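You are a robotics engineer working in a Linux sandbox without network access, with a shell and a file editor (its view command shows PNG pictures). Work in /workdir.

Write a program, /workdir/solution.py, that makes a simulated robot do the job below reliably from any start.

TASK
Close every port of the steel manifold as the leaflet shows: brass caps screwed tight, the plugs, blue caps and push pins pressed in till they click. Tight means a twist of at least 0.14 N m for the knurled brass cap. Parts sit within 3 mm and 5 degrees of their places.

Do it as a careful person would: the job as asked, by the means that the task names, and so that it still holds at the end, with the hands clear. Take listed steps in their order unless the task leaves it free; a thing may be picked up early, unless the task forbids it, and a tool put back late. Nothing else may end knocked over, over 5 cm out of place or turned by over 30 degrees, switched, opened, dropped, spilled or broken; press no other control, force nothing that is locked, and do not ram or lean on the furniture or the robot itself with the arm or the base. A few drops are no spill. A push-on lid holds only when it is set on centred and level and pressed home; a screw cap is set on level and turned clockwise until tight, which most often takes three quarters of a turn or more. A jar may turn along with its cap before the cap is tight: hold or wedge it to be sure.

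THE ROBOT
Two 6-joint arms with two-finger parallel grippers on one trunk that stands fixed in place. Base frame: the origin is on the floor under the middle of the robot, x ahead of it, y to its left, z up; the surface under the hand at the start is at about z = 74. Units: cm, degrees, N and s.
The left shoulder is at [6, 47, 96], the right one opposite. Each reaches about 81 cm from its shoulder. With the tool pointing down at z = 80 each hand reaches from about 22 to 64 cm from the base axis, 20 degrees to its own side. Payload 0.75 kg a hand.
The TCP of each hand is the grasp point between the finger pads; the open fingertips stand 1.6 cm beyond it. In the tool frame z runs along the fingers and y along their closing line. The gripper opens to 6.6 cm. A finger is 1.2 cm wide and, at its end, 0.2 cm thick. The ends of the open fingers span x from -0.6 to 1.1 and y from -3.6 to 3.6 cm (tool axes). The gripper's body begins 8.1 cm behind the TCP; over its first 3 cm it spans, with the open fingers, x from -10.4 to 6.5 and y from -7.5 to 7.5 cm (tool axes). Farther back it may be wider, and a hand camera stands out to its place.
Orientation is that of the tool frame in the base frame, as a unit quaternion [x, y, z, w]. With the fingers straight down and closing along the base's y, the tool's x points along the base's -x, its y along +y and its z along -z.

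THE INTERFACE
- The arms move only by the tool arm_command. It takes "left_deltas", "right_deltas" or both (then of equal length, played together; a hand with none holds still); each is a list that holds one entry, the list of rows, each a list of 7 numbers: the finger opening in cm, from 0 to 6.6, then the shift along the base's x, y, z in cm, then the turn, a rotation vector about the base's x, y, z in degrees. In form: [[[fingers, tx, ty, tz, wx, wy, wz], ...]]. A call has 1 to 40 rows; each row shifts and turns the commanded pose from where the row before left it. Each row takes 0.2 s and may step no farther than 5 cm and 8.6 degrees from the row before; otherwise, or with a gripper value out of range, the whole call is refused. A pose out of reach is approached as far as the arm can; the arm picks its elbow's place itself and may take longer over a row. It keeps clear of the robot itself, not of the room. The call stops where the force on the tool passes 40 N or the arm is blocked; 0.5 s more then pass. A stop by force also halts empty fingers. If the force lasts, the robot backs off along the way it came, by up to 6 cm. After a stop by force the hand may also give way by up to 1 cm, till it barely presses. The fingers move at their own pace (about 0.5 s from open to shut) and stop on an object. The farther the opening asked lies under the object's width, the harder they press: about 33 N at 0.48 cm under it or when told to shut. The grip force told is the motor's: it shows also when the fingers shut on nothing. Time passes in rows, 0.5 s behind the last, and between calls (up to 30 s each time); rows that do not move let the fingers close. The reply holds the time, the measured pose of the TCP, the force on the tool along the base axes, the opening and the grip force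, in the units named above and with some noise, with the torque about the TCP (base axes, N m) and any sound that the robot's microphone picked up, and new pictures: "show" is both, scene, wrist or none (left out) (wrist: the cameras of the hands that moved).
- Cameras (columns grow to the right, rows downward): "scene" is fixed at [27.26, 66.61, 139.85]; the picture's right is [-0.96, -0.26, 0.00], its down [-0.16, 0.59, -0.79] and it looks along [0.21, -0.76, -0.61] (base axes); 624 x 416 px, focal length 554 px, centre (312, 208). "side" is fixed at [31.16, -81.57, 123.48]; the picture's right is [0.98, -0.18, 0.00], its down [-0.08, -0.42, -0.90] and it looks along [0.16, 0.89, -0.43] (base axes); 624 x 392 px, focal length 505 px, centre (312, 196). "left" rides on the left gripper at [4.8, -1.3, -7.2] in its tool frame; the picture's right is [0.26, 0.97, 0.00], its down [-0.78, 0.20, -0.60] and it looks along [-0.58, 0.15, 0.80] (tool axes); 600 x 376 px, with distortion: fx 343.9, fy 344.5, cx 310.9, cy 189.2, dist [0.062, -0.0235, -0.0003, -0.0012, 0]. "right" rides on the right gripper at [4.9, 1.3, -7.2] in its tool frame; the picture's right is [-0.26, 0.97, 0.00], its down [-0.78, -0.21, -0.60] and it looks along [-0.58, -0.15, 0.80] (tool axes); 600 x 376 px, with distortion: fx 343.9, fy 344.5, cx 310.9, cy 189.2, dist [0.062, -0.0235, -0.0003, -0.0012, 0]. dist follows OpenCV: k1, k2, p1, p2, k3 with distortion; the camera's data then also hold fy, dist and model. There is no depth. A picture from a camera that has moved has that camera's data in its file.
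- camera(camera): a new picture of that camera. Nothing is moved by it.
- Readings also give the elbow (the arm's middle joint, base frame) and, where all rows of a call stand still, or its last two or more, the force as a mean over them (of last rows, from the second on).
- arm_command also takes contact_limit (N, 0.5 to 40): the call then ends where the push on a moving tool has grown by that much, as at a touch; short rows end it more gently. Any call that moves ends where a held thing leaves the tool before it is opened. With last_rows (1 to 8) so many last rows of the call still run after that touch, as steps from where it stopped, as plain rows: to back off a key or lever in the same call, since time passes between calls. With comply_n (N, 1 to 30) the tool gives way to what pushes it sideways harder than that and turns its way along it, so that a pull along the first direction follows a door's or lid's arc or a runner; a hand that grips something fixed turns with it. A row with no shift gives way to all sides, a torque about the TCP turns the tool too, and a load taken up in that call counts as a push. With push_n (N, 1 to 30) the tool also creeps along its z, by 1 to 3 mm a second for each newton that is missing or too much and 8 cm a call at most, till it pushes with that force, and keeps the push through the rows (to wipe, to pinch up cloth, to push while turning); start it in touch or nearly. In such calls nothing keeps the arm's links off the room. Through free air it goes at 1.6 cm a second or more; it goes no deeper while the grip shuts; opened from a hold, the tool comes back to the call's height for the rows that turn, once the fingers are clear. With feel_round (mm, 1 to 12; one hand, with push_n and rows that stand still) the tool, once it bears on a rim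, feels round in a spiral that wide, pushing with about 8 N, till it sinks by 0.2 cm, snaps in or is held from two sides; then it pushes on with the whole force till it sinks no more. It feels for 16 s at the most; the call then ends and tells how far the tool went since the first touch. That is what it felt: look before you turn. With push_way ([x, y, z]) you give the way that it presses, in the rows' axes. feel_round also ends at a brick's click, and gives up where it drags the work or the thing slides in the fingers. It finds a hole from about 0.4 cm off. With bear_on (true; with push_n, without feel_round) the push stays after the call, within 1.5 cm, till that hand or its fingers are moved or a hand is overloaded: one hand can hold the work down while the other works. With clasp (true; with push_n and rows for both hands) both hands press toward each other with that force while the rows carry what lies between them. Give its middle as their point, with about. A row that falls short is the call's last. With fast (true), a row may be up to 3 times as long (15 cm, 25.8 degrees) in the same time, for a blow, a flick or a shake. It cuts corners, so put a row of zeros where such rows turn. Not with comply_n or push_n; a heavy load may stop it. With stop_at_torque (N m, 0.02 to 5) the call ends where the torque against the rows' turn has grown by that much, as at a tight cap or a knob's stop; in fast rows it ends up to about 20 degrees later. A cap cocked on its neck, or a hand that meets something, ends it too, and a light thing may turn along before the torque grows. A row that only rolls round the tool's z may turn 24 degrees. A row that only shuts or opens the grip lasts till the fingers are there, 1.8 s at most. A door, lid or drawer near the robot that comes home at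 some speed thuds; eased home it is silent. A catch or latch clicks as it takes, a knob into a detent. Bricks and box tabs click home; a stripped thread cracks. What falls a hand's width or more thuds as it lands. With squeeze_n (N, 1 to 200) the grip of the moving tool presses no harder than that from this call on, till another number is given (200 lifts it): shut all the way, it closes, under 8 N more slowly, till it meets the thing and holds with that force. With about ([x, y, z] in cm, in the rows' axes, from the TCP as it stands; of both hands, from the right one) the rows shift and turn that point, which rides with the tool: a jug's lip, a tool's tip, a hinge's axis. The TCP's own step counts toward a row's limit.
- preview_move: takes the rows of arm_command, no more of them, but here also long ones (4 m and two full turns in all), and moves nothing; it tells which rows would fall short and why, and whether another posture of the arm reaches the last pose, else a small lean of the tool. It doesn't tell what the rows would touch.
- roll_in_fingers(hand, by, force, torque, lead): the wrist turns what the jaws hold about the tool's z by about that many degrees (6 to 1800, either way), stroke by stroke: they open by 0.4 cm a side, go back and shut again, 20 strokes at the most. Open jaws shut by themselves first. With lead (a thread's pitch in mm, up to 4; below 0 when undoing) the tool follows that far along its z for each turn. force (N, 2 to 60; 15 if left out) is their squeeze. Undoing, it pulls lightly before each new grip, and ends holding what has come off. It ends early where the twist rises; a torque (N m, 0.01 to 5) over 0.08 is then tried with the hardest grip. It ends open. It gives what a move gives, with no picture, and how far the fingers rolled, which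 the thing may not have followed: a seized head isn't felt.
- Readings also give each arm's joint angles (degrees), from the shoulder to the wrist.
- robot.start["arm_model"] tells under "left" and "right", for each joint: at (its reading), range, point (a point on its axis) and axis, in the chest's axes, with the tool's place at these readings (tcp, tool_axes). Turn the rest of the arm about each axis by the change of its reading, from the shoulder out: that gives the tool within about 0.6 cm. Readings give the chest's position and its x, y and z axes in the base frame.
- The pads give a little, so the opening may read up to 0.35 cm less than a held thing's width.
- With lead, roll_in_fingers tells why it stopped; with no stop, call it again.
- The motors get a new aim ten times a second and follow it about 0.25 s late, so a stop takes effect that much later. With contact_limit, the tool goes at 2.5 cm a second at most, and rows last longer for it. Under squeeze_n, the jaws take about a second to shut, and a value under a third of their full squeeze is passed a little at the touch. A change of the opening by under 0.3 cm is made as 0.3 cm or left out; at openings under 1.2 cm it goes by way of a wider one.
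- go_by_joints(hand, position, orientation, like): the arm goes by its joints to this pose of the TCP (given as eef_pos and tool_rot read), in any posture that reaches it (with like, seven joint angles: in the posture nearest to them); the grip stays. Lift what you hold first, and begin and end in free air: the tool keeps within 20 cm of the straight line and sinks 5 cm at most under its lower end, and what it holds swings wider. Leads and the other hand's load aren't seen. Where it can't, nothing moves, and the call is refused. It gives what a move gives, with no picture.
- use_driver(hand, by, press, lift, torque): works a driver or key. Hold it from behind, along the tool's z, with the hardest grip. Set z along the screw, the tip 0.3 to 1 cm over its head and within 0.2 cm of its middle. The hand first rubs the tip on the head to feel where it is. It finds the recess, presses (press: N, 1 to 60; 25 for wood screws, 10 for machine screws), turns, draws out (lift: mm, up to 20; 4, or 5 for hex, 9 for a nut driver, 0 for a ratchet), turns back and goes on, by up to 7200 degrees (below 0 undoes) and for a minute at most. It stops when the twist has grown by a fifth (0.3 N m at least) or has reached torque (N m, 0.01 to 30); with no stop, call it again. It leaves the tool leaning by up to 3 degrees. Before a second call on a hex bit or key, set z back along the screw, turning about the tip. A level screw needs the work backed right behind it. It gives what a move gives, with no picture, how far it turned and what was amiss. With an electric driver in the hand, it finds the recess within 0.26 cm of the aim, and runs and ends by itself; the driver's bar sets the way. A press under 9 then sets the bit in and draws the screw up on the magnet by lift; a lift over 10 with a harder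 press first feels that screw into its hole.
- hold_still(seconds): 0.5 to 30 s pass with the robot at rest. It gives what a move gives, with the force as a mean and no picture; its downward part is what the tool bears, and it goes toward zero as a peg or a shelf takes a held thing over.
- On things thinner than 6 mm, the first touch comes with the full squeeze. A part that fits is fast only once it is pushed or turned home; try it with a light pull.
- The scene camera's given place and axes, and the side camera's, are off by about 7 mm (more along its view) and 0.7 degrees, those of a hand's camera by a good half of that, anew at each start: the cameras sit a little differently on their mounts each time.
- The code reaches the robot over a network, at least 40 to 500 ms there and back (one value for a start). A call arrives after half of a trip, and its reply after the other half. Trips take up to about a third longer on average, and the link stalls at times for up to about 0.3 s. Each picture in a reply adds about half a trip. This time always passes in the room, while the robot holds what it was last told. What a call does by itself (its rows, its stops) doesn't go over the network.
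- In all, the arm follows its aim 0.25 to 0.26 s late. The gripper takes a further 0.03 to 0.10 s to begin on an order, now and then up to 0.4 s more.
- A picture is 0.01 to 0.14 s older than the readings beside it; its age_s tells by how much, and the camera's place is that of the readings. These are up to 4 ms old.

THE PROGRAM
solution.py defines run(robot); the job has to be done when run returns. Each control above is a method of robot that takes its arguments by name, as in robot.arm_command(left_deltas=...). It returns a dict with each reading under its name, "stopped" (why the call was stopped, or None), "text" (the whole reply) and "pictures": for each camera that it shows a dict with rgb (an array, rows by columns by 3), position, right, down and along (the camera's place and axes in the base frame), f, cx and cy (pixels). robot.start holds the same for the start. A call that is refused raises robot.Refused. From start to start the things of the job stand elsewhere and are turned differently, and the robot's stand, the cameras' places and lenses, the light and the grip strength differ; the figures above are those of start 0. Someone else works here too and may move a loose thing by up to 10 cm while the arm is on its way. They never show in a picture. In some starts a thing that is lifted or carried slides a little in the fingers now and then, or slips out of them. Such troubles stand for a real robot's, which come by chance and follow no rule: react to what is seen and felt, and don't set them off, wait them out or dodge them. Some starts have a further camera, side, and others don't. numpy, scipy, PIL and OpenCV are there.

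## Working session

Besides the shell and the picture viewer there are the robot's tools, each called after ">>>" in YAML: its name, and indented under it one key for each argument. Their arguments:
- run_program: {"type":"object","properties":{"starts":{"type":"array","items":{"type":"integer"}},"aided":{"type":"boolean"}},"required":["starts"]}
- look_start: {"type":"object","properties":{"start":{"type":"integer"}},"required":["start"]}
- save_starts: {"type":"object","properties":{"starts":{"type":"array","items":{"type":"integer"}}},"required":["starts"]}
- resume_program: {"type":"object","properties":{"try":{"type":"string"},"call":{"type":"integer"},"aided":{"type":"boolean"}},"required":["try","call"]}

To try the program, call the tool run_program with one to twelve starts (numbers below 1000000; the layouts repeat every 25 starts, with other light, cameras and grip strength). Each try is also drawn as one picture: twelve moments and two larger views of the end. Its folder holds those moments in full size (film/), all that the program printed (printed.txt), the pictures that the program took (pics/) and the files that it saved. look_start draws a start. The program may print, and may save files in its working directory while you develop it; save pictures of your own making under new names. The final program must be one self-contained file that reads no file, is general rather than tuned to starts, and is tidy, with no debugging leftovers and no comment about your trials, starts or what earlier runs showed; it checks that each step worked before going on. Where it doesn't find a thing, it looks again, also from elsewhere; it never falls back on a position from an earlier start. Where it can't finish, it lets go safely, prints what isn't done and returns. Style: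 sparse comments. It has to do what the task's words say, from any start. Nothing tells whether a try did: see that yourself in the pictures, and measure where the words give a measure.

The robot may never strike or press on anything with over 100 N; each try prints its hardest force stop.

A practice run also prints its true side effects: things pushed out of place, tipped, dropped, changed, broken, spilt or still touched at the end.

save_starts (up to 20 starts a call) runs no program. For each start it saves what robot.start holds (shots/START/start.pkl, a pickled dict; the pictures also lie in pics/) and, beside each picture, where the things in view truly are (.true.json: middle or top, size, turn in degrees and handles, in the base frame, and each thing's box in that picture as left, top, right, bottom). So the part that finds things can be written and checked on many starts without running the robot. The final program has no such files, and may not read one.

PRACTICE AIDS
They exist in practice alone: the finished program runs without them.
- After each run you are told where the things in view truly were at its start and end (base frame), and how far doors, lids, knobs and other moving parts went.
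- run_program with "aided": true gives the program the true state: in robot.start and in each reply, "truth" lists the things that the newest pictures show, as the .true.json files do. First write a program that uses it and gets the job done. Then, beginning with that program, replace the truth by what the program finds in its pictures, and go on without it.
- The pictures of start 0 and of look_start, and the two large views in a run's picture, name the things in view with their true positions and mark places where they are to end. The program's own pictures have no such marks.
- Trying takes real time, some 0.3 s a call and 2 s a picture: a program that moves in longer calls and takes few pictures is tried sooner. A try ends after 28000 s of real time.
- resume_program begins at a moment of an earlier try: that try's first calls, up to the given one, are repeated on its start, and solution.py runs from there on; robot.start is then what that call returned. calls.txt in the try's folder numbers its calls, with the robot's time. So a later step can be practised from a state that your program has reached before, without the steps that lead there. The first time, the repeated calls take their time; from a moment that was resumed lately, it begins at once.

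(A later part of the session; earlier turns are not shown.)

>>> run_program:
  starts: [1012,1013,1014,1015,1016,1017,1018,1019,1020,1021,1022,1023]
  aided: false

```text
start 1012: the program ran to its end; ended at 1450 s after 853 calls; force stops 0; side effects: none; picture: runs/039_start1012/film.png
truly, at the start (base frame, cm): valve face cover middle [56.9, 18.9, 74.7], turned -105.0 degrees; large port plug middle [64.2, -15.7, 75.3], turned -90.0 degrees; large port plug middle [60.9, -23.8, 75.3], turned -93.0 degrees; small port plug middle [51.5, -22.0, 75.3], turned -64.0 degrees; small port plug middle [46.4, -21.7, 75.3], turned -85.0 degrees; small port plug middle [65.9, -28.1, 75.3], turned -121.0 degrees; thread cap middle [43.4, -12.7, 74.8], turned -108.0 degrees; thread cap middle [48.6, -28.5, 74.8], turned -122.0 degrees; knurled brass cap middle [49.7, 18.6, 74.9], turned -66.0 degrees; knurled brass cap middle [43.5, 18.9, 74.9], turned -111.0 degrees; push pin middle [66.1, 23.7, 76.2], turned -54.0 degrees; push pin middle [68.7, 20.2, 76.2], turned -54.0 degrees; steel manifold middle [55.7, 1.0, 77.3], turned -90.0 degrees
truly, at the end (base frame, cm): valve face cover middle [58.6, 1.0, 79.2], turned -90.0 degrees; large port plug middle [58.7, -8.8, 78.7], turned -74.0 degrees; large port plug middle [58.7, 10.8, 78.7], turned -48.0 degrees; small port plug middle [52.5, 1.0, 78.7], turned -29.0 degrees; small port plug middle [52.5, -2.6, 78.7], turned -74.0 degrees; small port plug middle [52.5, 4.6, 78.7], turned -95.0 degrees; thread cap middle [58.7, 7.0, 80.2], turned -92.0 degrees; thread cap middle [58.7, -5.0, 80.2], turned 167.0 degrees; knurled brass cap middle [52.5, -8.6, 80.2], turned -60.0 degrees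; knurled brass cap middle [52.5, 10.6, 80.2], turned -66.0 degrees; push pin middle [58.7, 3.2, 79.5], turned -78.0 degrees; push pin middle [58.7, -1.2, 79.6], turned -72.0 degrees
The brass cap on M1 holds against 0.15 N m.
The brass cap on M2 holds against 0.24 N m.
Every port is closed.

start 1013: the program ran to its end; ended at 1684 s after 811 calls; force stops 0; side effects: none; picture: runs/039_start1013/film.png
truly, at the start (base frame, cm): valve face cover middle [57.8, 25.7, 74.7], turned -78.0 degrees; large port plug middle [66.0, -17.3, 75.3], turned -94.0 degrees; large port plug middle [62.4, -28.1, 75.3], turned -92.0 degrees; small port plug middle [57.4, -17.6, 75.3], turned -101.0 degrees; small port plug middle [60.1, -23.1, 75.3], turned -54.0 degrees; small port plug middle [53.6, -29.9, 75.3], turned -53.0 degrees; thread cap middle [42.6, -14.1, 74.8], turned -85.0 degrees; thread cap middle [48.2, -23.4, 74.8], turned -123.0 degrees; knurled brass cap middle [42.6, 18.6, 74.9], turned -91.0 degrees; knurled brass cap middle [48.3, 20.0, 74.9], turned -121.0 degrees; push pin middle [68.0, 26.7, 76.2], turned -109.0 degrees; push pin middle [66.6, 22.5, 76.2], turned -109.0 degrees; steel manifold middle [55.7, 1.0, 77.3], turned -90.0 degrees; push pin holder middle [67.3, 24.6, 75.3], turned -109.0 degrees; leaflet middle [81.1, -4.4, 87.3], turned -92.0 degrees
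truly, at the end (base frame, cm): valve face cover middle [58.7, 1.0, 79.2], turned -90.0 degrees; large port plug middle [58.7, -8.8, 78.7], turned -81.0 degrees; large port plug middle [58.7, 10.8, 78.7], turned -40.0 degrees; small port plug middle [52.5, 4.6, 78.7], turned -115.0 degrees; small port plug middle [52.5, 1.0, 78.7], turned -31.0 degrees; small port plug middle [52.5, -2.6, 78.7], turned -27.0 degrees; thread cap middle [58.7, 7.0, 80.2], turned -69.0 degrees; thread cap middle [58.7, -5.0, 80.2], turned 166.0 degrees; knurled brass cap middle [52.5, 10.6, 80.2], turned -47.0 degrees; knurled brass cap middle [52.5, -8.6, 80.2], turned -121.0 degrees; push pin middle [58.7, -1.2, 79.6], turned -124.0 degrees; push pin middle [58.7, 3.2, 79.6], turned -128.0 degrees
The brass cap on M1 holds against 0.31 N m.
The brass cap on M2 holds against 0.24 N m.
Every port is closed.

start 1014: the program ran to its end; ended at 1427 s after 842 calls; force stops 0; side effects: none; picture: runs/039_start1014/film.png
truly, at the start (base frame, cm): valve face cover middle [52.5, 25.2, 74.7], turned -103.0 degrees; large port plug middle [62.5, -20.1, 75.3], turned -101.0 degrees; large port plug middle [64.1, -30.3, 75.3], turned -99.0 degrees; small port plug middle [52.8, -21.4, 75.3], turned -94.0 degrees; small port plug middle [60.9, -14.4, 75.3], turned -72.0 degrees; small port plug middle [54.8, -27.6, 75.3], turned -83.0 degrees; thread cap middle [41.0, -6.4, 74.8], turned -55.0 degrees; thread cap middle [41.0, -22.4, 74.8], turned -63.0 degrees; knurled brass cap middle [46.1, 13.6, 74.9], turned -58.0 degrees; knurled brass cap middle [55.2, 32.3, 74.9], turned -106.0 degrees; push pin middle [66.9, 28.4, 76.2], turned -84.0 degrees;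 push pin middle [67.3, 24.0, 76.2], turned -84.0 degrees; steel manifold middle [55.7, 1.0, 77.3], turned -90.0 degrees; push pin holder middle [67.1, 26.2, 75.3], turned -84.0 degrees
truly, at the end (base frame, cm): valve face cover middle [58.7, 1.0, 79.2], turned -90.0 degrees; large port plug middle [58.7, -8.8, 78.7], turned -85.0 degrees; large port plug middle [58.7, 10.8, 78.7], turned -48.0 degrees; small port plug middle [52.5, 1.0, 78.7], turned -16.0 degrees; small port plug middle [52.5, 4.6, 78.7], turned -57.0 degrees; small port plug middle [52.5, -2.6, 78.7], turned -60.0 degrees; thread cap middle [58.7, 7.0, 80.2], turned -46.0 degrees; thread cap middle [58.7, -5.0, 80.2], turned 52.0 degrees; knurled brass cap middle [52.5, 10.6, 80.2], turned -6.0 degrees; knurled brass cap middle [52.5, -8.6, 80.2], turned -122.0 degrees; push pin middle [58.7, 3.2, 79.6], turned -105.0 degrees; push pin middle [58.7, -1.2, 79.6], turned -122.0 degrees
The brass cap on M1 holds against 0.29 N m.
The brass cap on M2 holds against 0.23 N m.
Every port is closed.

start 1015: the program ran to its end; ended at 1522 s after 841 calls; force stops 0; side effects: none; picture: runs/039_start1015/film.png
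truly, at the start (base frame, cm): valve face cover middle [57.3, 18.9, 74.7], turned -64.0 degrees; large port plug middle [67.5, -16.9, 75.3], turned -81.0 degrees; large port plug middle [65.0, -22.3, 75.3], turned -75.0 degrees; small port plug middle [55.9, -17.5, 75.3], turned -68.0 degrees; small port plug middle [43.1, -11.0, 75.3], turned -84.0 degrees; small port plug middle [60.9, -34.2, 75.3], turned -55.0 degrees; thread cap middle [46.6, -19.0, 74.8], turned -102.0 degrees; thread cap middle [48.7, -29.5, 74.8], turned -82.0 degrees; knurled brass cap middle [41.9, 10.7, 74.9], turned -87.0 degrees; knurled brass cap middle [54.2, 28.9, 74.9], turned -88.0 degrees; push pin middle [67.2, 21.2, 76.2], turned -93.0 degrees; push pin middle [66.9, 16.8, 76.2], turned -93.0 degrees; steel manifold middle [55.7, 1.0, 77.3], turned -90.0 degrees
truly, at the end (base frame, cm): valve face cover middle [58.7, 1.0, 79.2], turned -90.0 degrees; large port plug middle [58.7, -8.8, 78.7], turned -51.0 degrees; large port plug middle [58.7, 10.8, 78.7], turned -38.0 degrees; small port plug middle [52.5, 1.0, 78.7], turned -54.0 degrees; small port plug middle [52.5, 4.6, 78.7], turned -57.0 degrees; small port plug middle [52.5, -2.6, 78.7], turned -35.0 degrees; thread cap middle [58.7, -5.0, 80.2], turned -18.0 degrees; thread cap middle [58.7, 7.0, 80.2], turned -38.0 degrees; knurled brass cap middle [52.5, 10.6, 80.2], turned -35.0 degrees; knurled brass cap middle [52.5, -8.6, 80.2], turned -99.0 degrees; push pin middle [58.7, -1.2, 79.6], turned -116.0 degrees; push pin middle [58.7, 3.2, 79.6], turned -107.0 degrees
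The brass cap on M1 holds against 0.19 N m.
The brass cap on M2 holds against 0.18 N m.
Every port is closed.

start 1016: the program ran to its end; ended at 950 s after 476 calls; force stops 0; side effects: none; picture: runs/039_start1016/film.png
truly, at the start (base frame, cm): valve face cover middle [54.1, 25.3, 74.7], turned -59.0 degrees; large port plug middle [68.2, -18.4, 75.3], turned -110.0 degrees; large port plug middle [62.9, -16.0, 75.3], turned -81.0 degrees; small port plug middle [46.5, -20.2, 75.3], turned -107.0 degrees; small port plug middle [59.4, -23.7, 75.3], turned -116.0 degrees; small port plug middle [61.5, -31.8, 75.3], turned -91.0 degrees; thread cap middle [51.5, -14.0, 74.8], turned -88.0 degrees; thread cap middle [39.7, -24.2, 74.8], turned -105.0 degrees; knurled brass cap middle [45.7, 8.0, 74.9], turned -75.0 degrees; knurled brass cap middle [43.7, 23.6, 74.9], turned -71.0 degrees; push pin middle [63.3, 27.0, 76.2], turned -70.0 degrees; push pin middle [64.9, 22.9, 76.2], turned -70.0 degrees; steel manifold middle [55.7, 1.0, 77.3], turned -90.0 degrees; push pin holder middle [64.1, 25.0, 75.3], turned -70.0 degrees
truly, at the end (base frame, cm): valve face cover middle [58.4, 1.0, 79.4], turned -88.0 degrees; large port plug middle [68.2, -18.4, 75.3], turned -110.0 degrees; large port plug middle [62.9, -16.0, 75.3], turned -81.0 degrees; small port plug middle [46.5, -20.2, 75.3], turned -107.0 degrees; small port plug middle [59.4, -23.7, 75.3], turned -116.0 degrees; small port plug middle [61.5, -31.8, 75.3], turned -91.0 degrees; thread cap middle [51.5, -14.0, 74.8], turned -88.0 degrees; thread cap middle [39.7, -24.2, 74.8], turned -105.0 degrees; knurled brass cap middle [52.5, -8.6, 80.2], turned -93.0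 degrees; knurled brass cap middle [52.5, 10.6, 80.2], turned -32.0 degrees; push pin middle [63.3, 27.0, 76.2], turned -70.0 degrees; push pin middle [64.9, 22.9, 76.2], turned -70.0 degrees; push pin holder middle [64.1, 25.0, 75.3], turned -70.0 degrees
The brass cap on M1 holds against 0.24 N m.
The brass cap on M2 holds against 0.23 N m.
Trying again, as the cover does not lie flat.
Stopped: no cover could be brought to its place
Not done: the cover at valve face is not in place; the push pin at right pin hole is not in place; the push pin at left pin hole is not in place; the blue cap at X is not in place; the blue cap at Y is not in place; the red plug at P is not in place; the red plug at T is not in place; the yellow plug at A is not in place; the yellow plug at L is not in place; the yellow plug at B is not in place

start 1017: the program ran to its end; ended at 1447 s after 805 calls; force stops 0; side effects: none; picture: runs/039_start1017/film.png
truly, at the start (base frame, cm): valve face cover middle [56.3, 26.6, 74.7], turned -100.0 degrees; large port plug middle [63.4, -18.5, 75.3], turned -87.0 degrees; large port plug middle [64.4, -24.2, 75.3], turned -92.0 degrees; small port plug middle [48.9, -13.9, 75.3], turned -72.0 degrees; small port plug middle [57.0, -18.1, 75.3], turned -109.0 degrees; small port plug middle [60.7, -33.2, 75.3], turned -99.0 degrees; thread cap middle [37.9, -15.8, 74.8], turned -116.0 degrees; thread cap middle [48.8, -23.0, 74.8], turned -57.0 degrees; knurled brass cap middle [37.6, 17.1, 74.9], turned -89.0 degrees; knurled brass cap middle [48.1, 19.6, 74.9], turned -111.0 degrees; push pin middle [64.4, 22.3, 76.2], turned -93.0 degrees; push pin middle [64.3, 17.9, 76.2], turned -93.0 degrees; steel manifold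 middle [55.7, 1.0, 77.3], turned -90.0 degrees; push pin holder middle [64.4, 20.1, 75.3], turned -93.0 degrees
truly, at the end (base frame, cm): valve face cover middle [58.6, 1.0, 79.2], turned -90.0 degrees; large port plug middle [58.7, -8.8, 78.7], turned -73.0 degrees; large port plug middle [58.7, 10.8, 78.7], turned -45.0 degrees; small port plug middle [52.5, -2.6, 78.7], turned -57.0 degrees; small port plug middle [52.5, 4.6, 78.7], turned -129.0 degrees; small port plug middle [52.5, 1.0, 78.7], turned -67.0 degrees; thread cap middle [58.7, 7.0, 80.2], turned -95.0 degrees; thread cap middle [58.7, -5.0, 80.2], turned -124.0 degrees; knurled brass cap middle [52.5, -8.6, 80.2], turned -75.0 degrees; knurled brass cap middle [52.5, 10.6, 80.2], turned -71.0 degrees; push pin middle [58.7, -1.2, 79.5], turned -79.0 degrees; push pin middle [58.7, 3.2, 79.6], turned -99.0 degrees
The brass cap on M1 holds against 0.20 N m.
The brass cap on M2 holds against 0.18 N m.
Every port is closed.

start 1018: the program ran to its end; ended at 1484 s after 856 calls; force stops 0; side effects: none; picture: runs/039_start1018/film.png
truly, at the start (base frame, cm): valve face cover middle [54.9, 22.7, 74.7], turned -115.0 degrees; large port plug middle [68.8, -10.3, 75.3], turned -96.0 degrees; large port plug middle [67.8, -23.8, 75.3], turned -64.0 degrees; small port plug middle [52.8, -17.5, 75.3], turned -71.0 degrees; small port plug middle [67.9, -15.9, 75.3], turned -103.0 degrees; small port plug middle [57.8, -17.6, 75.3], turned -118.0 degrees; thread cap middle [42.9, -18.7, 74.8], turned -80.0 degrees; thread cap middle [38.3, -25.1, 74.8], turned -114.0 degrees; knurled brass cap middle [38.5, 14.3, 74.9], turned -86.0 degrees; knurled brass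 cap middle [44.8, 16.8, 74.9], turned -62.0 degrees; push pin middle [69.1, 27.5, 76.2], turned -109.0 degrees; push pin middle [67.7, 23.4, 76.2], turned -109.0 degrees; steel manifold middle [55.7, 1.0, 77.3], turned -90.0 degrees; push pin holder middle [68.4, 25.4, 75.3], turned -109.0 degrees
truly, at the end (base frame, cm): valve face cover middle [58.7, 1.0, 79.2], turned -90.0 degrees; large port plug middle [58.7, -8.8, 78.7], turned -71.0 degrees; large port plug middle [58.7, 10.8, 78.7], turned -24.0 degrees; small port plug middle [52.5, 1.0, 78.7], turned -58.0 degrees; small port plug middle [52.5, -2.6, 78.7], turned -100.0 degrees; small port plug middle [52.5, 4.6, 78.7], turned -75.0 degrees; thread cap middle [58.7, -5.0, 80.2], turned 17.0 degrees; thread cap middle [58.7, 7.0, 80.2], turned -82.0 degrees; knurled brass cap middle [52.5, -8.6, 80.2], turned -65.0 degrees; knurled brass cap middle [52.5, 10.6, 80.2], turned -17.0 degrees; push pin middle [58.7, -1.2, 79.6], turned -124.0 degrees; push pin middle [58.7, 3.2, 79.6], turned -124.0 degrees
The brass cap on M1 holds against 0.24 N m.
Trying again, as the brass cap is no longer where it was.
The brass cap on M2 holds against 0.26 N m.
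Every port is closed.

start 1019: the program ran to its end; ended at 1580 s after 868 calls; force stops 0; side effects: none; picture: runs/039_start1019/film.png
truly, at the start (base frame, cm): valve face cover middle [54.9, 18.8, 74.7], turned -113.0 degrees; large port plug middle [70.5, -19.6, 75.3], turned -54.0 degrees; large port plug middle [62.6, -19.7, 75.3], turned -54.0 degrees; small port plug middle [51.1, -18.9, 75.3], turned -58.0 degrees; small port plug middle [55.9, -25.2, 75.3], turned -61.0 degrees; small port plug middle [56.7, -32.6, 75.3], turned -87.0 degrees; thread cap middle [39.9, -17.5, 74.8], turned -82.0 degrees; thread cap middle [45.4, -22.6, 74.8], turned -58.0 degrees; knurled brass cap middle [37.3, 13.3, 74.9], turned -83.0 degrees; knurled brass cap middle [48.2, 28.9, 74.9], turned -70.0 degrees; push pin middle [66.6, 21.3, 76.2], turned -91.0 degrees; push pin middle [66.5, 16.9, 76.2], turned -91.0 degrees; push pin holder middle [66.6, 19.1, 75.3], turned -91.0 degrees; steel manifold middle [55.7, 1.0, 77.3], turned -90.0 degrees
truly, at the end (base frame, cm): valve face cover middle [58.7, 1.0, 79.2], turned -89.0 degrees; large port plug middle [58.7, -8.8, 78.7], turned -18.0 degrees; large port plug middle [58.7, 10.8, 78.7], turned -12.0 degrees; small port plug middle [52.5, -2.6, 78.7], turned -42.0 degrees; small port plug middle [52.5, 1.0, 78.7], turned -38.0 degrees; small port plug middle [52.5, 4.6, 78.7], turned -124.0 degrees; thread cap middle [58.7, 7.0, 80.2], turned -42.0 degrees; thread cap middle [58.7, -5.0, 80.2], turned 43.0 degrees; knurled brass cap middle [52.5, 10.6, 80.2], turned -127.0 degrees; knurled brass cap middle [52.5, -8.6, 80.2], turned -80.0 degrees; push pin middle [58.7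, -1.2, 79.6], turned -116.0 degrees; push pin middle [58.7, 3.2, 79.6], turned -98.0 degrees
The brass cap on M1 holds against 0.20 N m.
Trying again, as the brass cap is no longer where it was.
The brass cap on M2 holds against 0.34 N m.
Every port is closed.

start 1020: the program ran to its end; ended at 1469 s after 813 calls; force stops 0; side effects: none; picture: runs/039_start1020/film.png
truly, at the start (base frame, cm): valve face cover middle [56.2, 21.6, 74.7], turned -120.0 degrees; large port plug middle [63.7, -16.1, 75.3], turned -61.0 degrees; large port plug middle [64.4, -22.6, 75.3], turned -81.0 degrees; small port plug middle [56.0, -15.1, 75.3], turned -88.0 degrees; small port plug middle [52.8, -24.5, 75.3], turned -77.0 degrees; small port plug middle [49.4, -29.7, 75.3], turned -97.0 degrees; thread cap middle [46.7, -8.2, 74.8], turned -90.0 degrees; thread cap middle [51.5, -17.7, 74.8], turned -116.0 degrees; knurled brass cap middle [46.0, 12.9, 74.9], turned -53.0 degrees; knurled brass cap middle [45.6, 20.0, 74.9], turned -62.0 degrees; push pin middle [67.5, 26.7, 76.2], turned -105.0 degrees; push pin middle [66.3, 22.4, 76.2], turned -105.0 degrees; steel manifold middle [55.7, 1.0, 77.3], turned -90.0 degrees
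truly, at the end (base frame, cm): valve face cover middle [58.7, 1.0, 79.2], turned -90.0 degrees; large port plug middle [58.7, -8.8, 78.7], turned -47.0 degrees; large port plug middle [58.7, 10.8, 78.7], turned -40.0 degrees; small port plug middle [52.5, 1.0, 78.7], turned -77.0 degrees; small port plug middle [52.5, -2.6, 78.7], turned -58.0 degrees; small port plug middle [52.5, 4.6, 78.7], turned -163.0 degrees; thread cap middle [58.7, 7.0, 80.2], turned -103.0 degrees; thread cap middle [58.7, -5.0, 80.2], turned -162.0 degrees; knurled brass cap middle [52.5, -8.6, 80.2], turned -68.0 degrees; knurled brass cap middle [52.5, 10.6, 80.2], turned -21.0 degrees; push pin middle [58.7, 3.2, 79.5], turned -121.0 degrees; push pin middle [58.7, -1.2, 79.6], turned -128.0 degrees
The brass cap on M1 holds against 0.21 N m.
The brass cap on M2 holds against 0.26 N m.
Every port is closed.

start 1021: the program ran to its end; ended at 1470 s after 806 calls; force stops 0; side effects: none; picture: runs/039_start1021/film.png
truly, at the start (base frame, cm): valve face cover middle [54.7, 21.9, 74.7], turned -87.0 degrees; large port plug middle [62.9, -19.2, 75.3], turned -88.0 degrees; large port plug middle [71.6, -27.2, 75.3], turned -116.0 degrees; small port plug middle [44.9, -11.6, 75.3], turned -63.0 degrees; small port plug middle [46.1, -18.9, 75.3], turned -120.0 degrees; small port plug middle [51.2, -26.4, 75.3], turned -53.0 degrees; thread cap middle [52.0, -16.4, 74.8], turned -110.0 degrees; thread cap middle [35.6, -14.8, 74.8], turned -51.0 degrees; knurled brass cap middle [48.1, 18.3, 74.9], turned -71.0 degrees; knurled brass cap middle [41.2, 17.5, 74.9], turned -102.0 degrees; push pin middle [64.8, 29.5, 76.2], turned -95.0 degrees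; push pin middle [64.5, 25.1, 76.2], turned -95.0 degrees; steel manifold middle [55.7, 1.0, 77.3], turned -90.0 degrees; push pin holder middle [64.6, 27.3, 75.3], turned -95.0 degrees
truly, at the end (base frame, cm): valve face cover middle [58.7, 1.0, 79.2], turned -90.0 degrees; large port plug middle [58.7, 10.8, 78.7], turned -45.0 degrees; large port plug middle [58.7, -8.8, 78.7], turned -71.0 degrees; small port plug middle [52.5, -2.6, 78.7], turned -55.0 degrees; small port plug middle [52.5, 4.6, 78.7], turned 170.0 degrees; small port plug middle [52.5, 1.0, 78.7], turned 43.0 degrees; thread cap middle [58.7, -5.0, 80.2], turned -161.0 degrees; thread cap middle [58.7, 7.0, 80.2], turned -30.0 degrees; knurled brass cap middle [52.5, -8.6, 80.2], turned -69.0 degrees; knurled brass cap middle [52.5, 10.6, 80.2], turned -56.0 degrees; push pin middle [58.7, 3.2, 79.5], turned -118.0 degrees; push pin middle [58.7, -1.2, 79.6], turned -157.0 degrees; push pin holder middle [64.6, 27.1, 75.3], turned -95.0 degrees
The brass cap on M1 holds against 0.28 N m.
The brass cap on M2 holds against 0.31 N m.
Every port is closed.

start 1022: the program ran to its end; ended at 1532 s after 809 calls; force stops 0; side effects: none; picture: runs/039_start1022/film.png
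truly, at the start (base frame, cm): valve face cover middle [51.8, 19.7, 74.7], turned -105.0 degrees; large port plug middle [63.2, -14.8, 75.3], turned -70.0 degrees; large port plug middle [72.2, -21.8, 75.3], turned -110.0 degrees; small port plug middle [51.6, -14.6, 75.3], turned -101.0 degrees; small port plug middle [57.7, -15.7, 75.3], turned -80.0 degrees; small port plug middle [53.3, -29.9, 75.3], turned -73.0 degrees; thread cap middle [40.0, -16.1, 74.8], turned -107.0 degrees; thread cap middle [49.0, -24.1, 74.8], turned -117.0 degrees; knurled brass cap middle [42.0, 14.0, 74.9], turned -81.0 degrees; knurled brass cap middle [55.8, 31.3, 74.9], turned -112.0 degrees; push pin middle [63.9, 30.0, 76.2], turned -82.0 degrees; push pin middle [64.5, 25.6, 76.2], turned -82.0 degrees; steel manifold middle [55.7, 1.0, 77.3], turned -90.0 degrees
truly, at the end (base frame, cm): valve face cover middle [58.7, 1.0, 79.2], turned -90.0 degrees; large port plug middle [58.7, 10.8, 78.7], turned -43.0 degrees; large port plug middle [58.7, -8.8, 78.7], turned -61.0 degrees; small port plug middle [52.5, 1.0, 78.7], turned -100.0 degrees; small port plug middle [52.5, 4.6, 78.7], turned -78.0 degrees; small port plug middle [52.5, -2.6, 78.7], turned -55.0 degrees; thread cap middle [58.7, 7.0, 80.2], turned -88.0 degrees; thread cap middle [58.7, -5.0, 80.2], turned 180.0 degrees; knurled brass cap middle [52.5, 10.6, 80.2], turned -32.0 degrees; knurled brass cap middle [52.5, -8.6, 80.2], turned -126.0 degrees; push pin middle [58.7, -1.2, 79.6], turned -56.0 degrees; push pin middle [58.7, 3.2, 79.6], turned -99.0 degrees; push pin holder middle [64.2, 27.8, 75.3], turned -83.0 degrees
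The brass cap on M1 holds against 0.18 N m.
The brass cap on M2 holds against 0.22 N m.
Every port is closed.

start 1023: the program ran to its end; ended at 1458 s after 806 calls; force stops 0; side effects: none; picture: runs/039_start1023/film.png
truly, at the start (base frame, cm): valve face cover middle [56.9, 23.5, 74.7], turned -83.0 degrees; large port plug middle [63.9, -15.6, 75.3], turned -82.0 degrees; large port plug middle [64.3, -26.2, 75.3], turned -92.0 degrees; small port plug middle [49.7, -15.1, 75.3], turned -87.0 degrees; small port plug middle [63.6, -20.5, 75.3], turned -106.0 degrees; small port plug middle [58.0, -24.3, 75.3], turned -110.0 degrees; thread cap middle [41.0, -16.7, 74.8], turned -102.0 degrees; thread cap middle [47.9, -21.9, 74.8], turned -121.0 degrees; knurled brass cap middle [46.1, 21.7, 74.9], turned -62.0 degrees; knurled brass cap middle [37.9, 26.7, 74.9], turned -52.0 degrees; push pin middle [64.9, 29.2, 76.2], turned -104.0 degrees; push pin middle [63.9, 24.9, 76.2], turned -104.0 degrees; push pin holder middle [64.4, 27.1, 75.3], turned -104.0 degrees; steel manifold middle [55.7, 1.0, 77.3], turned -90.0 degrees
truly, at the end (base frame, cm): valve face cover middle [58.7, 1.0, 79.2], turned -91.0 degrees; large port plug middle [58.7, 10.8, 78.7], turned -47.0 degrees; small port plug middle [52.5, -2.6, 78.7], turned -79.0 degrees; small port plug middle [52.5, 4.6, 78.7], turned -82.0 degrees; small port plug middle [52.5, 1.0, 78.7], turned -88.0 degrees; thread cap middle [58.7, 7.0, 80.2], turned -88.0 degrees; thread cap middle [58.7, -5.0, 80.2], turned 170.0 degrees; knurled brass cap middle [52.5, 10.6, 80.2], turned -23.0 degrees; knurled brass cap middle [52.5, -8.6, 80.2], turned -52.0 degrees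; push pin middle [58.7, 3.2, 79.6], turned -127.0 degrees; push pin middle [58.7, -1.2, 79.6], turned -165.0 degrees; push pin holder middle [64.2, 27.1, 75.3], turned -105.0 degrees
The brass cap on M1 holds against 0.28 N m.
The brass cap on M2 holds against 0.28 N m.
Every port is closed.
```

```bash
cd /workdir; ls; ls dev tmp | head -100; wc -l solution.py dev/p*.py; cmp solution.py tmp/final1.py && echo same; ls runs/039_start1016; cat runs/039_start1016/printed.txt
```

```text
dev
dev_018
dev_023
pics
runs
shots
solution.py
start0
tmp
dev:
base.py
cal.py
cam.py
e1.py
e2.py
e3.py
e4.py
e5.py
e6.py
e7.py
e8.py
final
hook.py
k2_.py
k_.py
kin.py
kin2.py
mk
old
p1.py
p2.py
p3.py
p4.py
p5.py
state.py
t1.py
x.py
x1.py
x2.py
x3.py
x4.py
x5.py
x6.py
x7.py

tmp:
1.png
2.png
a.png
at.py
b.png
ba.pkl
ba.py
bo.py
c.py
ck.py
cl.py
cov.py
cur.py
dt.py
dt2.py
e.py
ed.py
ex.py
f.py
fg.py
fg2.py
final1.py
ins
j.py
k.py
k2.py
lay.py
lg.py
m.py
nook.py
nook2.py
o.py
o1.txt
o2.txt
pl.py
prof.py
q.py
rp.py
sd
st.py
sur.py
sv.py
sz.py
tr.py
tr2.py
v.py
z.py
  1838 solution.py
   333 dev/p1.py
   471 dev/p2.py
   161 dev/p3.py
   397 dev/p4.py
   509 dev/p5.py
  3709 total
same
calls.txt
film
film.png
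pics
printed.txt
solution.py
The brass cap on M1 holds against 0.24 N m.
The brass cap on M2 holds against 0.23 N m.
Trying again, as the cover does not lie flat.
Stopped: no cover could be brought to its place
Not done: the cover at valve face is not in place; the push pin at right pin hole is not in place; the push pin at left pin hole is not in place; the blue cap at X is not in place; the blue cap at Y is not in place; the red plug at P is not in place; the red plug at T is not in place; the yellow plug at A is not in place; the yellow plug at L is not in place; the yellow plug at B is not in place
```

View /workdir/runs/039_start1016/film.png

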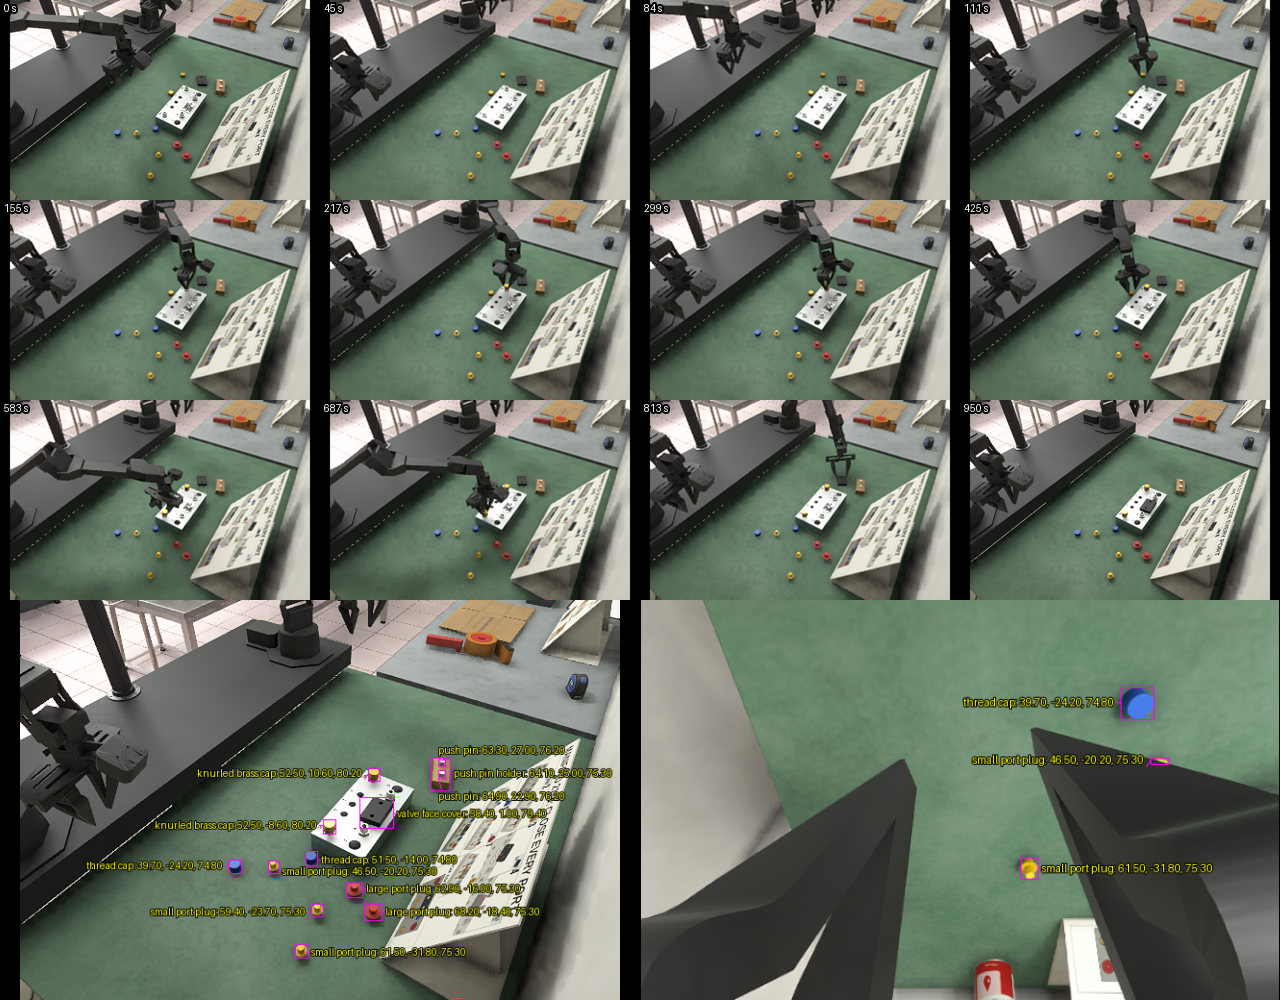

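View /workdir/runs/039_start1023/film.png

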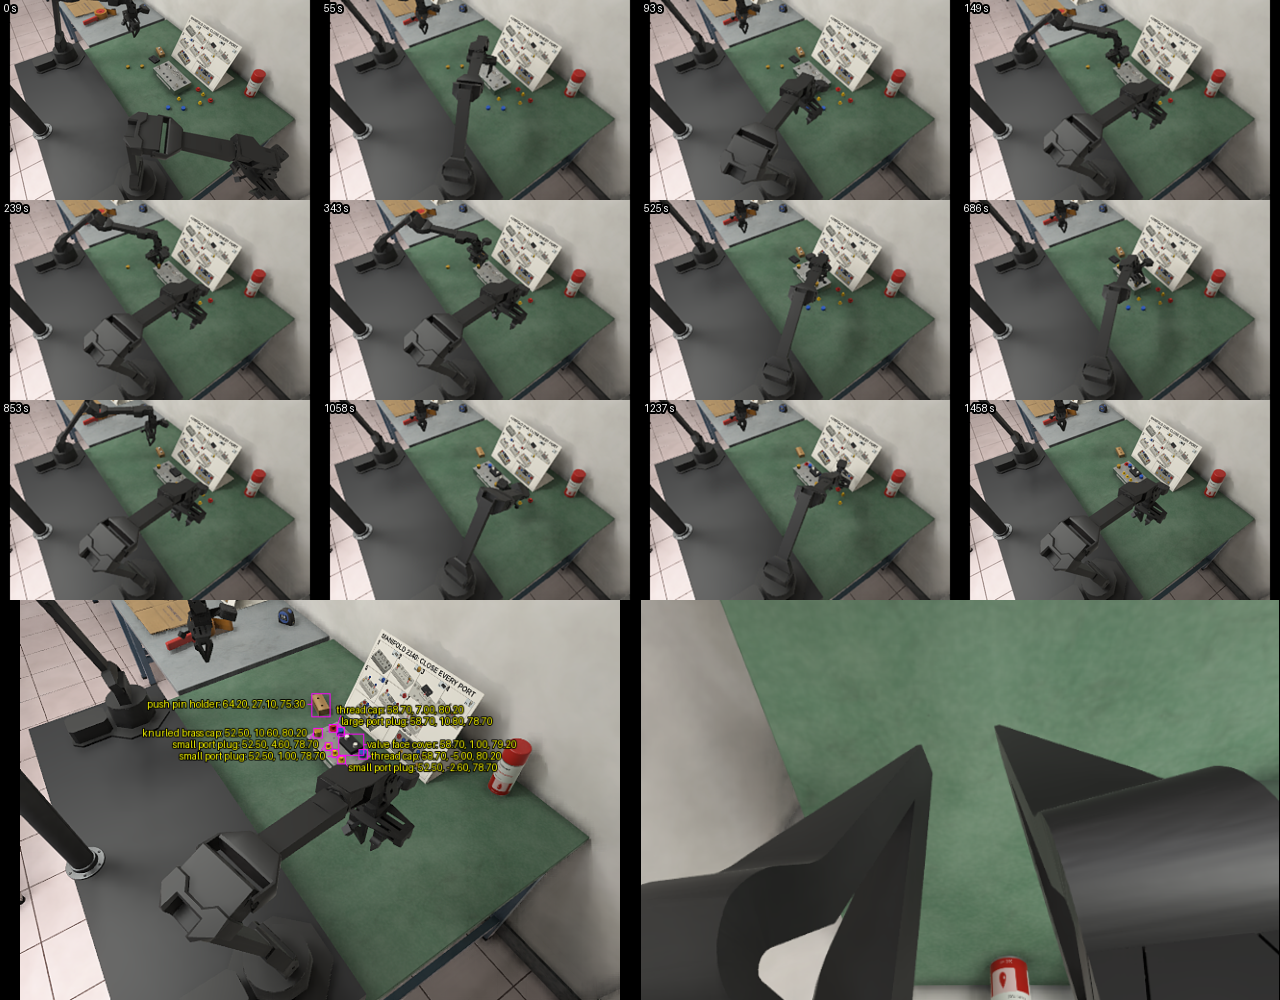

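```bash
cd /workdir; ls runs/039_start1023/pics | tail -12; cat runs/039_start1023/printed.txt; ls runs/039_start1016/pics | tail -40; tail -60 runs/039_start1016/calls.txt | cut -c1-260
```

```text
844_right.json
844_right.png
848_right.json
848_right.png
850_right.json
850_right.png
852_right.json
852_right.png
854_right.json
854_right.png
867_right.json
867_right.png
The brass cap on M1 holds against 0.28 N m.
The brass cap on M2 holds against 0.28 N m.
Every port is closed.
478_left.json
478_left.png
480_left.json
480_left.png
481_left.json
481_left.png
483_left.json
483_left.png
489_left.json
489_left.png
491_left.json
491_left.png
493_left.json
493_left.png
497_left.json
497_left.png
499_left.json
499_left.png
501_left.json
501_left.png
503_left.json
503_left.png
507_left.json
507_left.png
510_left.json
510_left.png
513_left.json
513_left.png
515_left.json
515_left.png
519_left.json
519_left.png
521_left.json
521_left.png
523_left.json
523_left.png
525_left.json
525_left.png
529_left.json
529_left.png
417 833.0 s arm_command
418 834.2 s arm_command
419 835.4 s arm_command
420 836.9 s arm_command
421 838.3 s arm_command
422 839.5 s arm_command
423 840.8 s arm_command
424 842.2 s arm_command
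425 844.0 s arm_command
426 844.8 s arm_command
427 846.5 s arm_command
428 847.3 s arm_command
429 848.2 s arm_command
430 849.8 s arm_command
431 850.6 s arm_command
432 851.9 s arm_command
433 853.2 s arm_command
434 855.4 s arm_command
435 859.9 s arm_command
436 860.7 s arm_command
437 862.8 s arm_command
438 863.6 s arm_command
439 866.8 s arm_command
440 867.7 s arm_command
441 868.9 s arm_command
442 873.1 s arm_command
443 874.1 s arm_command
444 875.0 s arm_command
445 881.7 s arm_command
446 882.5 s arm_command
447 884.4 s arm_command
448 885.2 s arm_command
449 888.5 s arm_command
450 889.3 s arm_command
451 890.5 s arm_command
452 894.7 s arm_command
453 895.8 s arm_command
454 896.6 s arm_command
455 902.6 s arm_command
456 904.7 s arm_command
457 905.5 s arm_command
458 907.4 s arm_command
459 908.2 s arm_command
460 911.4 s arm_command
461 912.2 s arm_command
462 913.4 s arm_command
463 917.7 s arm_command
464 918.7 s arm_command
465 919.5 s arm_command
466 926.6 s arm_command
467 927.4 s arm_command
468 929.1 s arm_command
469 930.0 s arm_command
470 933.2 s arm_command
471 934.0 s arm_command
472 935.2 s arm_command
473 939.4 s arm_command
474 940.5 s arm_command
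475 941.3 s arm_command
476 950.1 s arm_command
```

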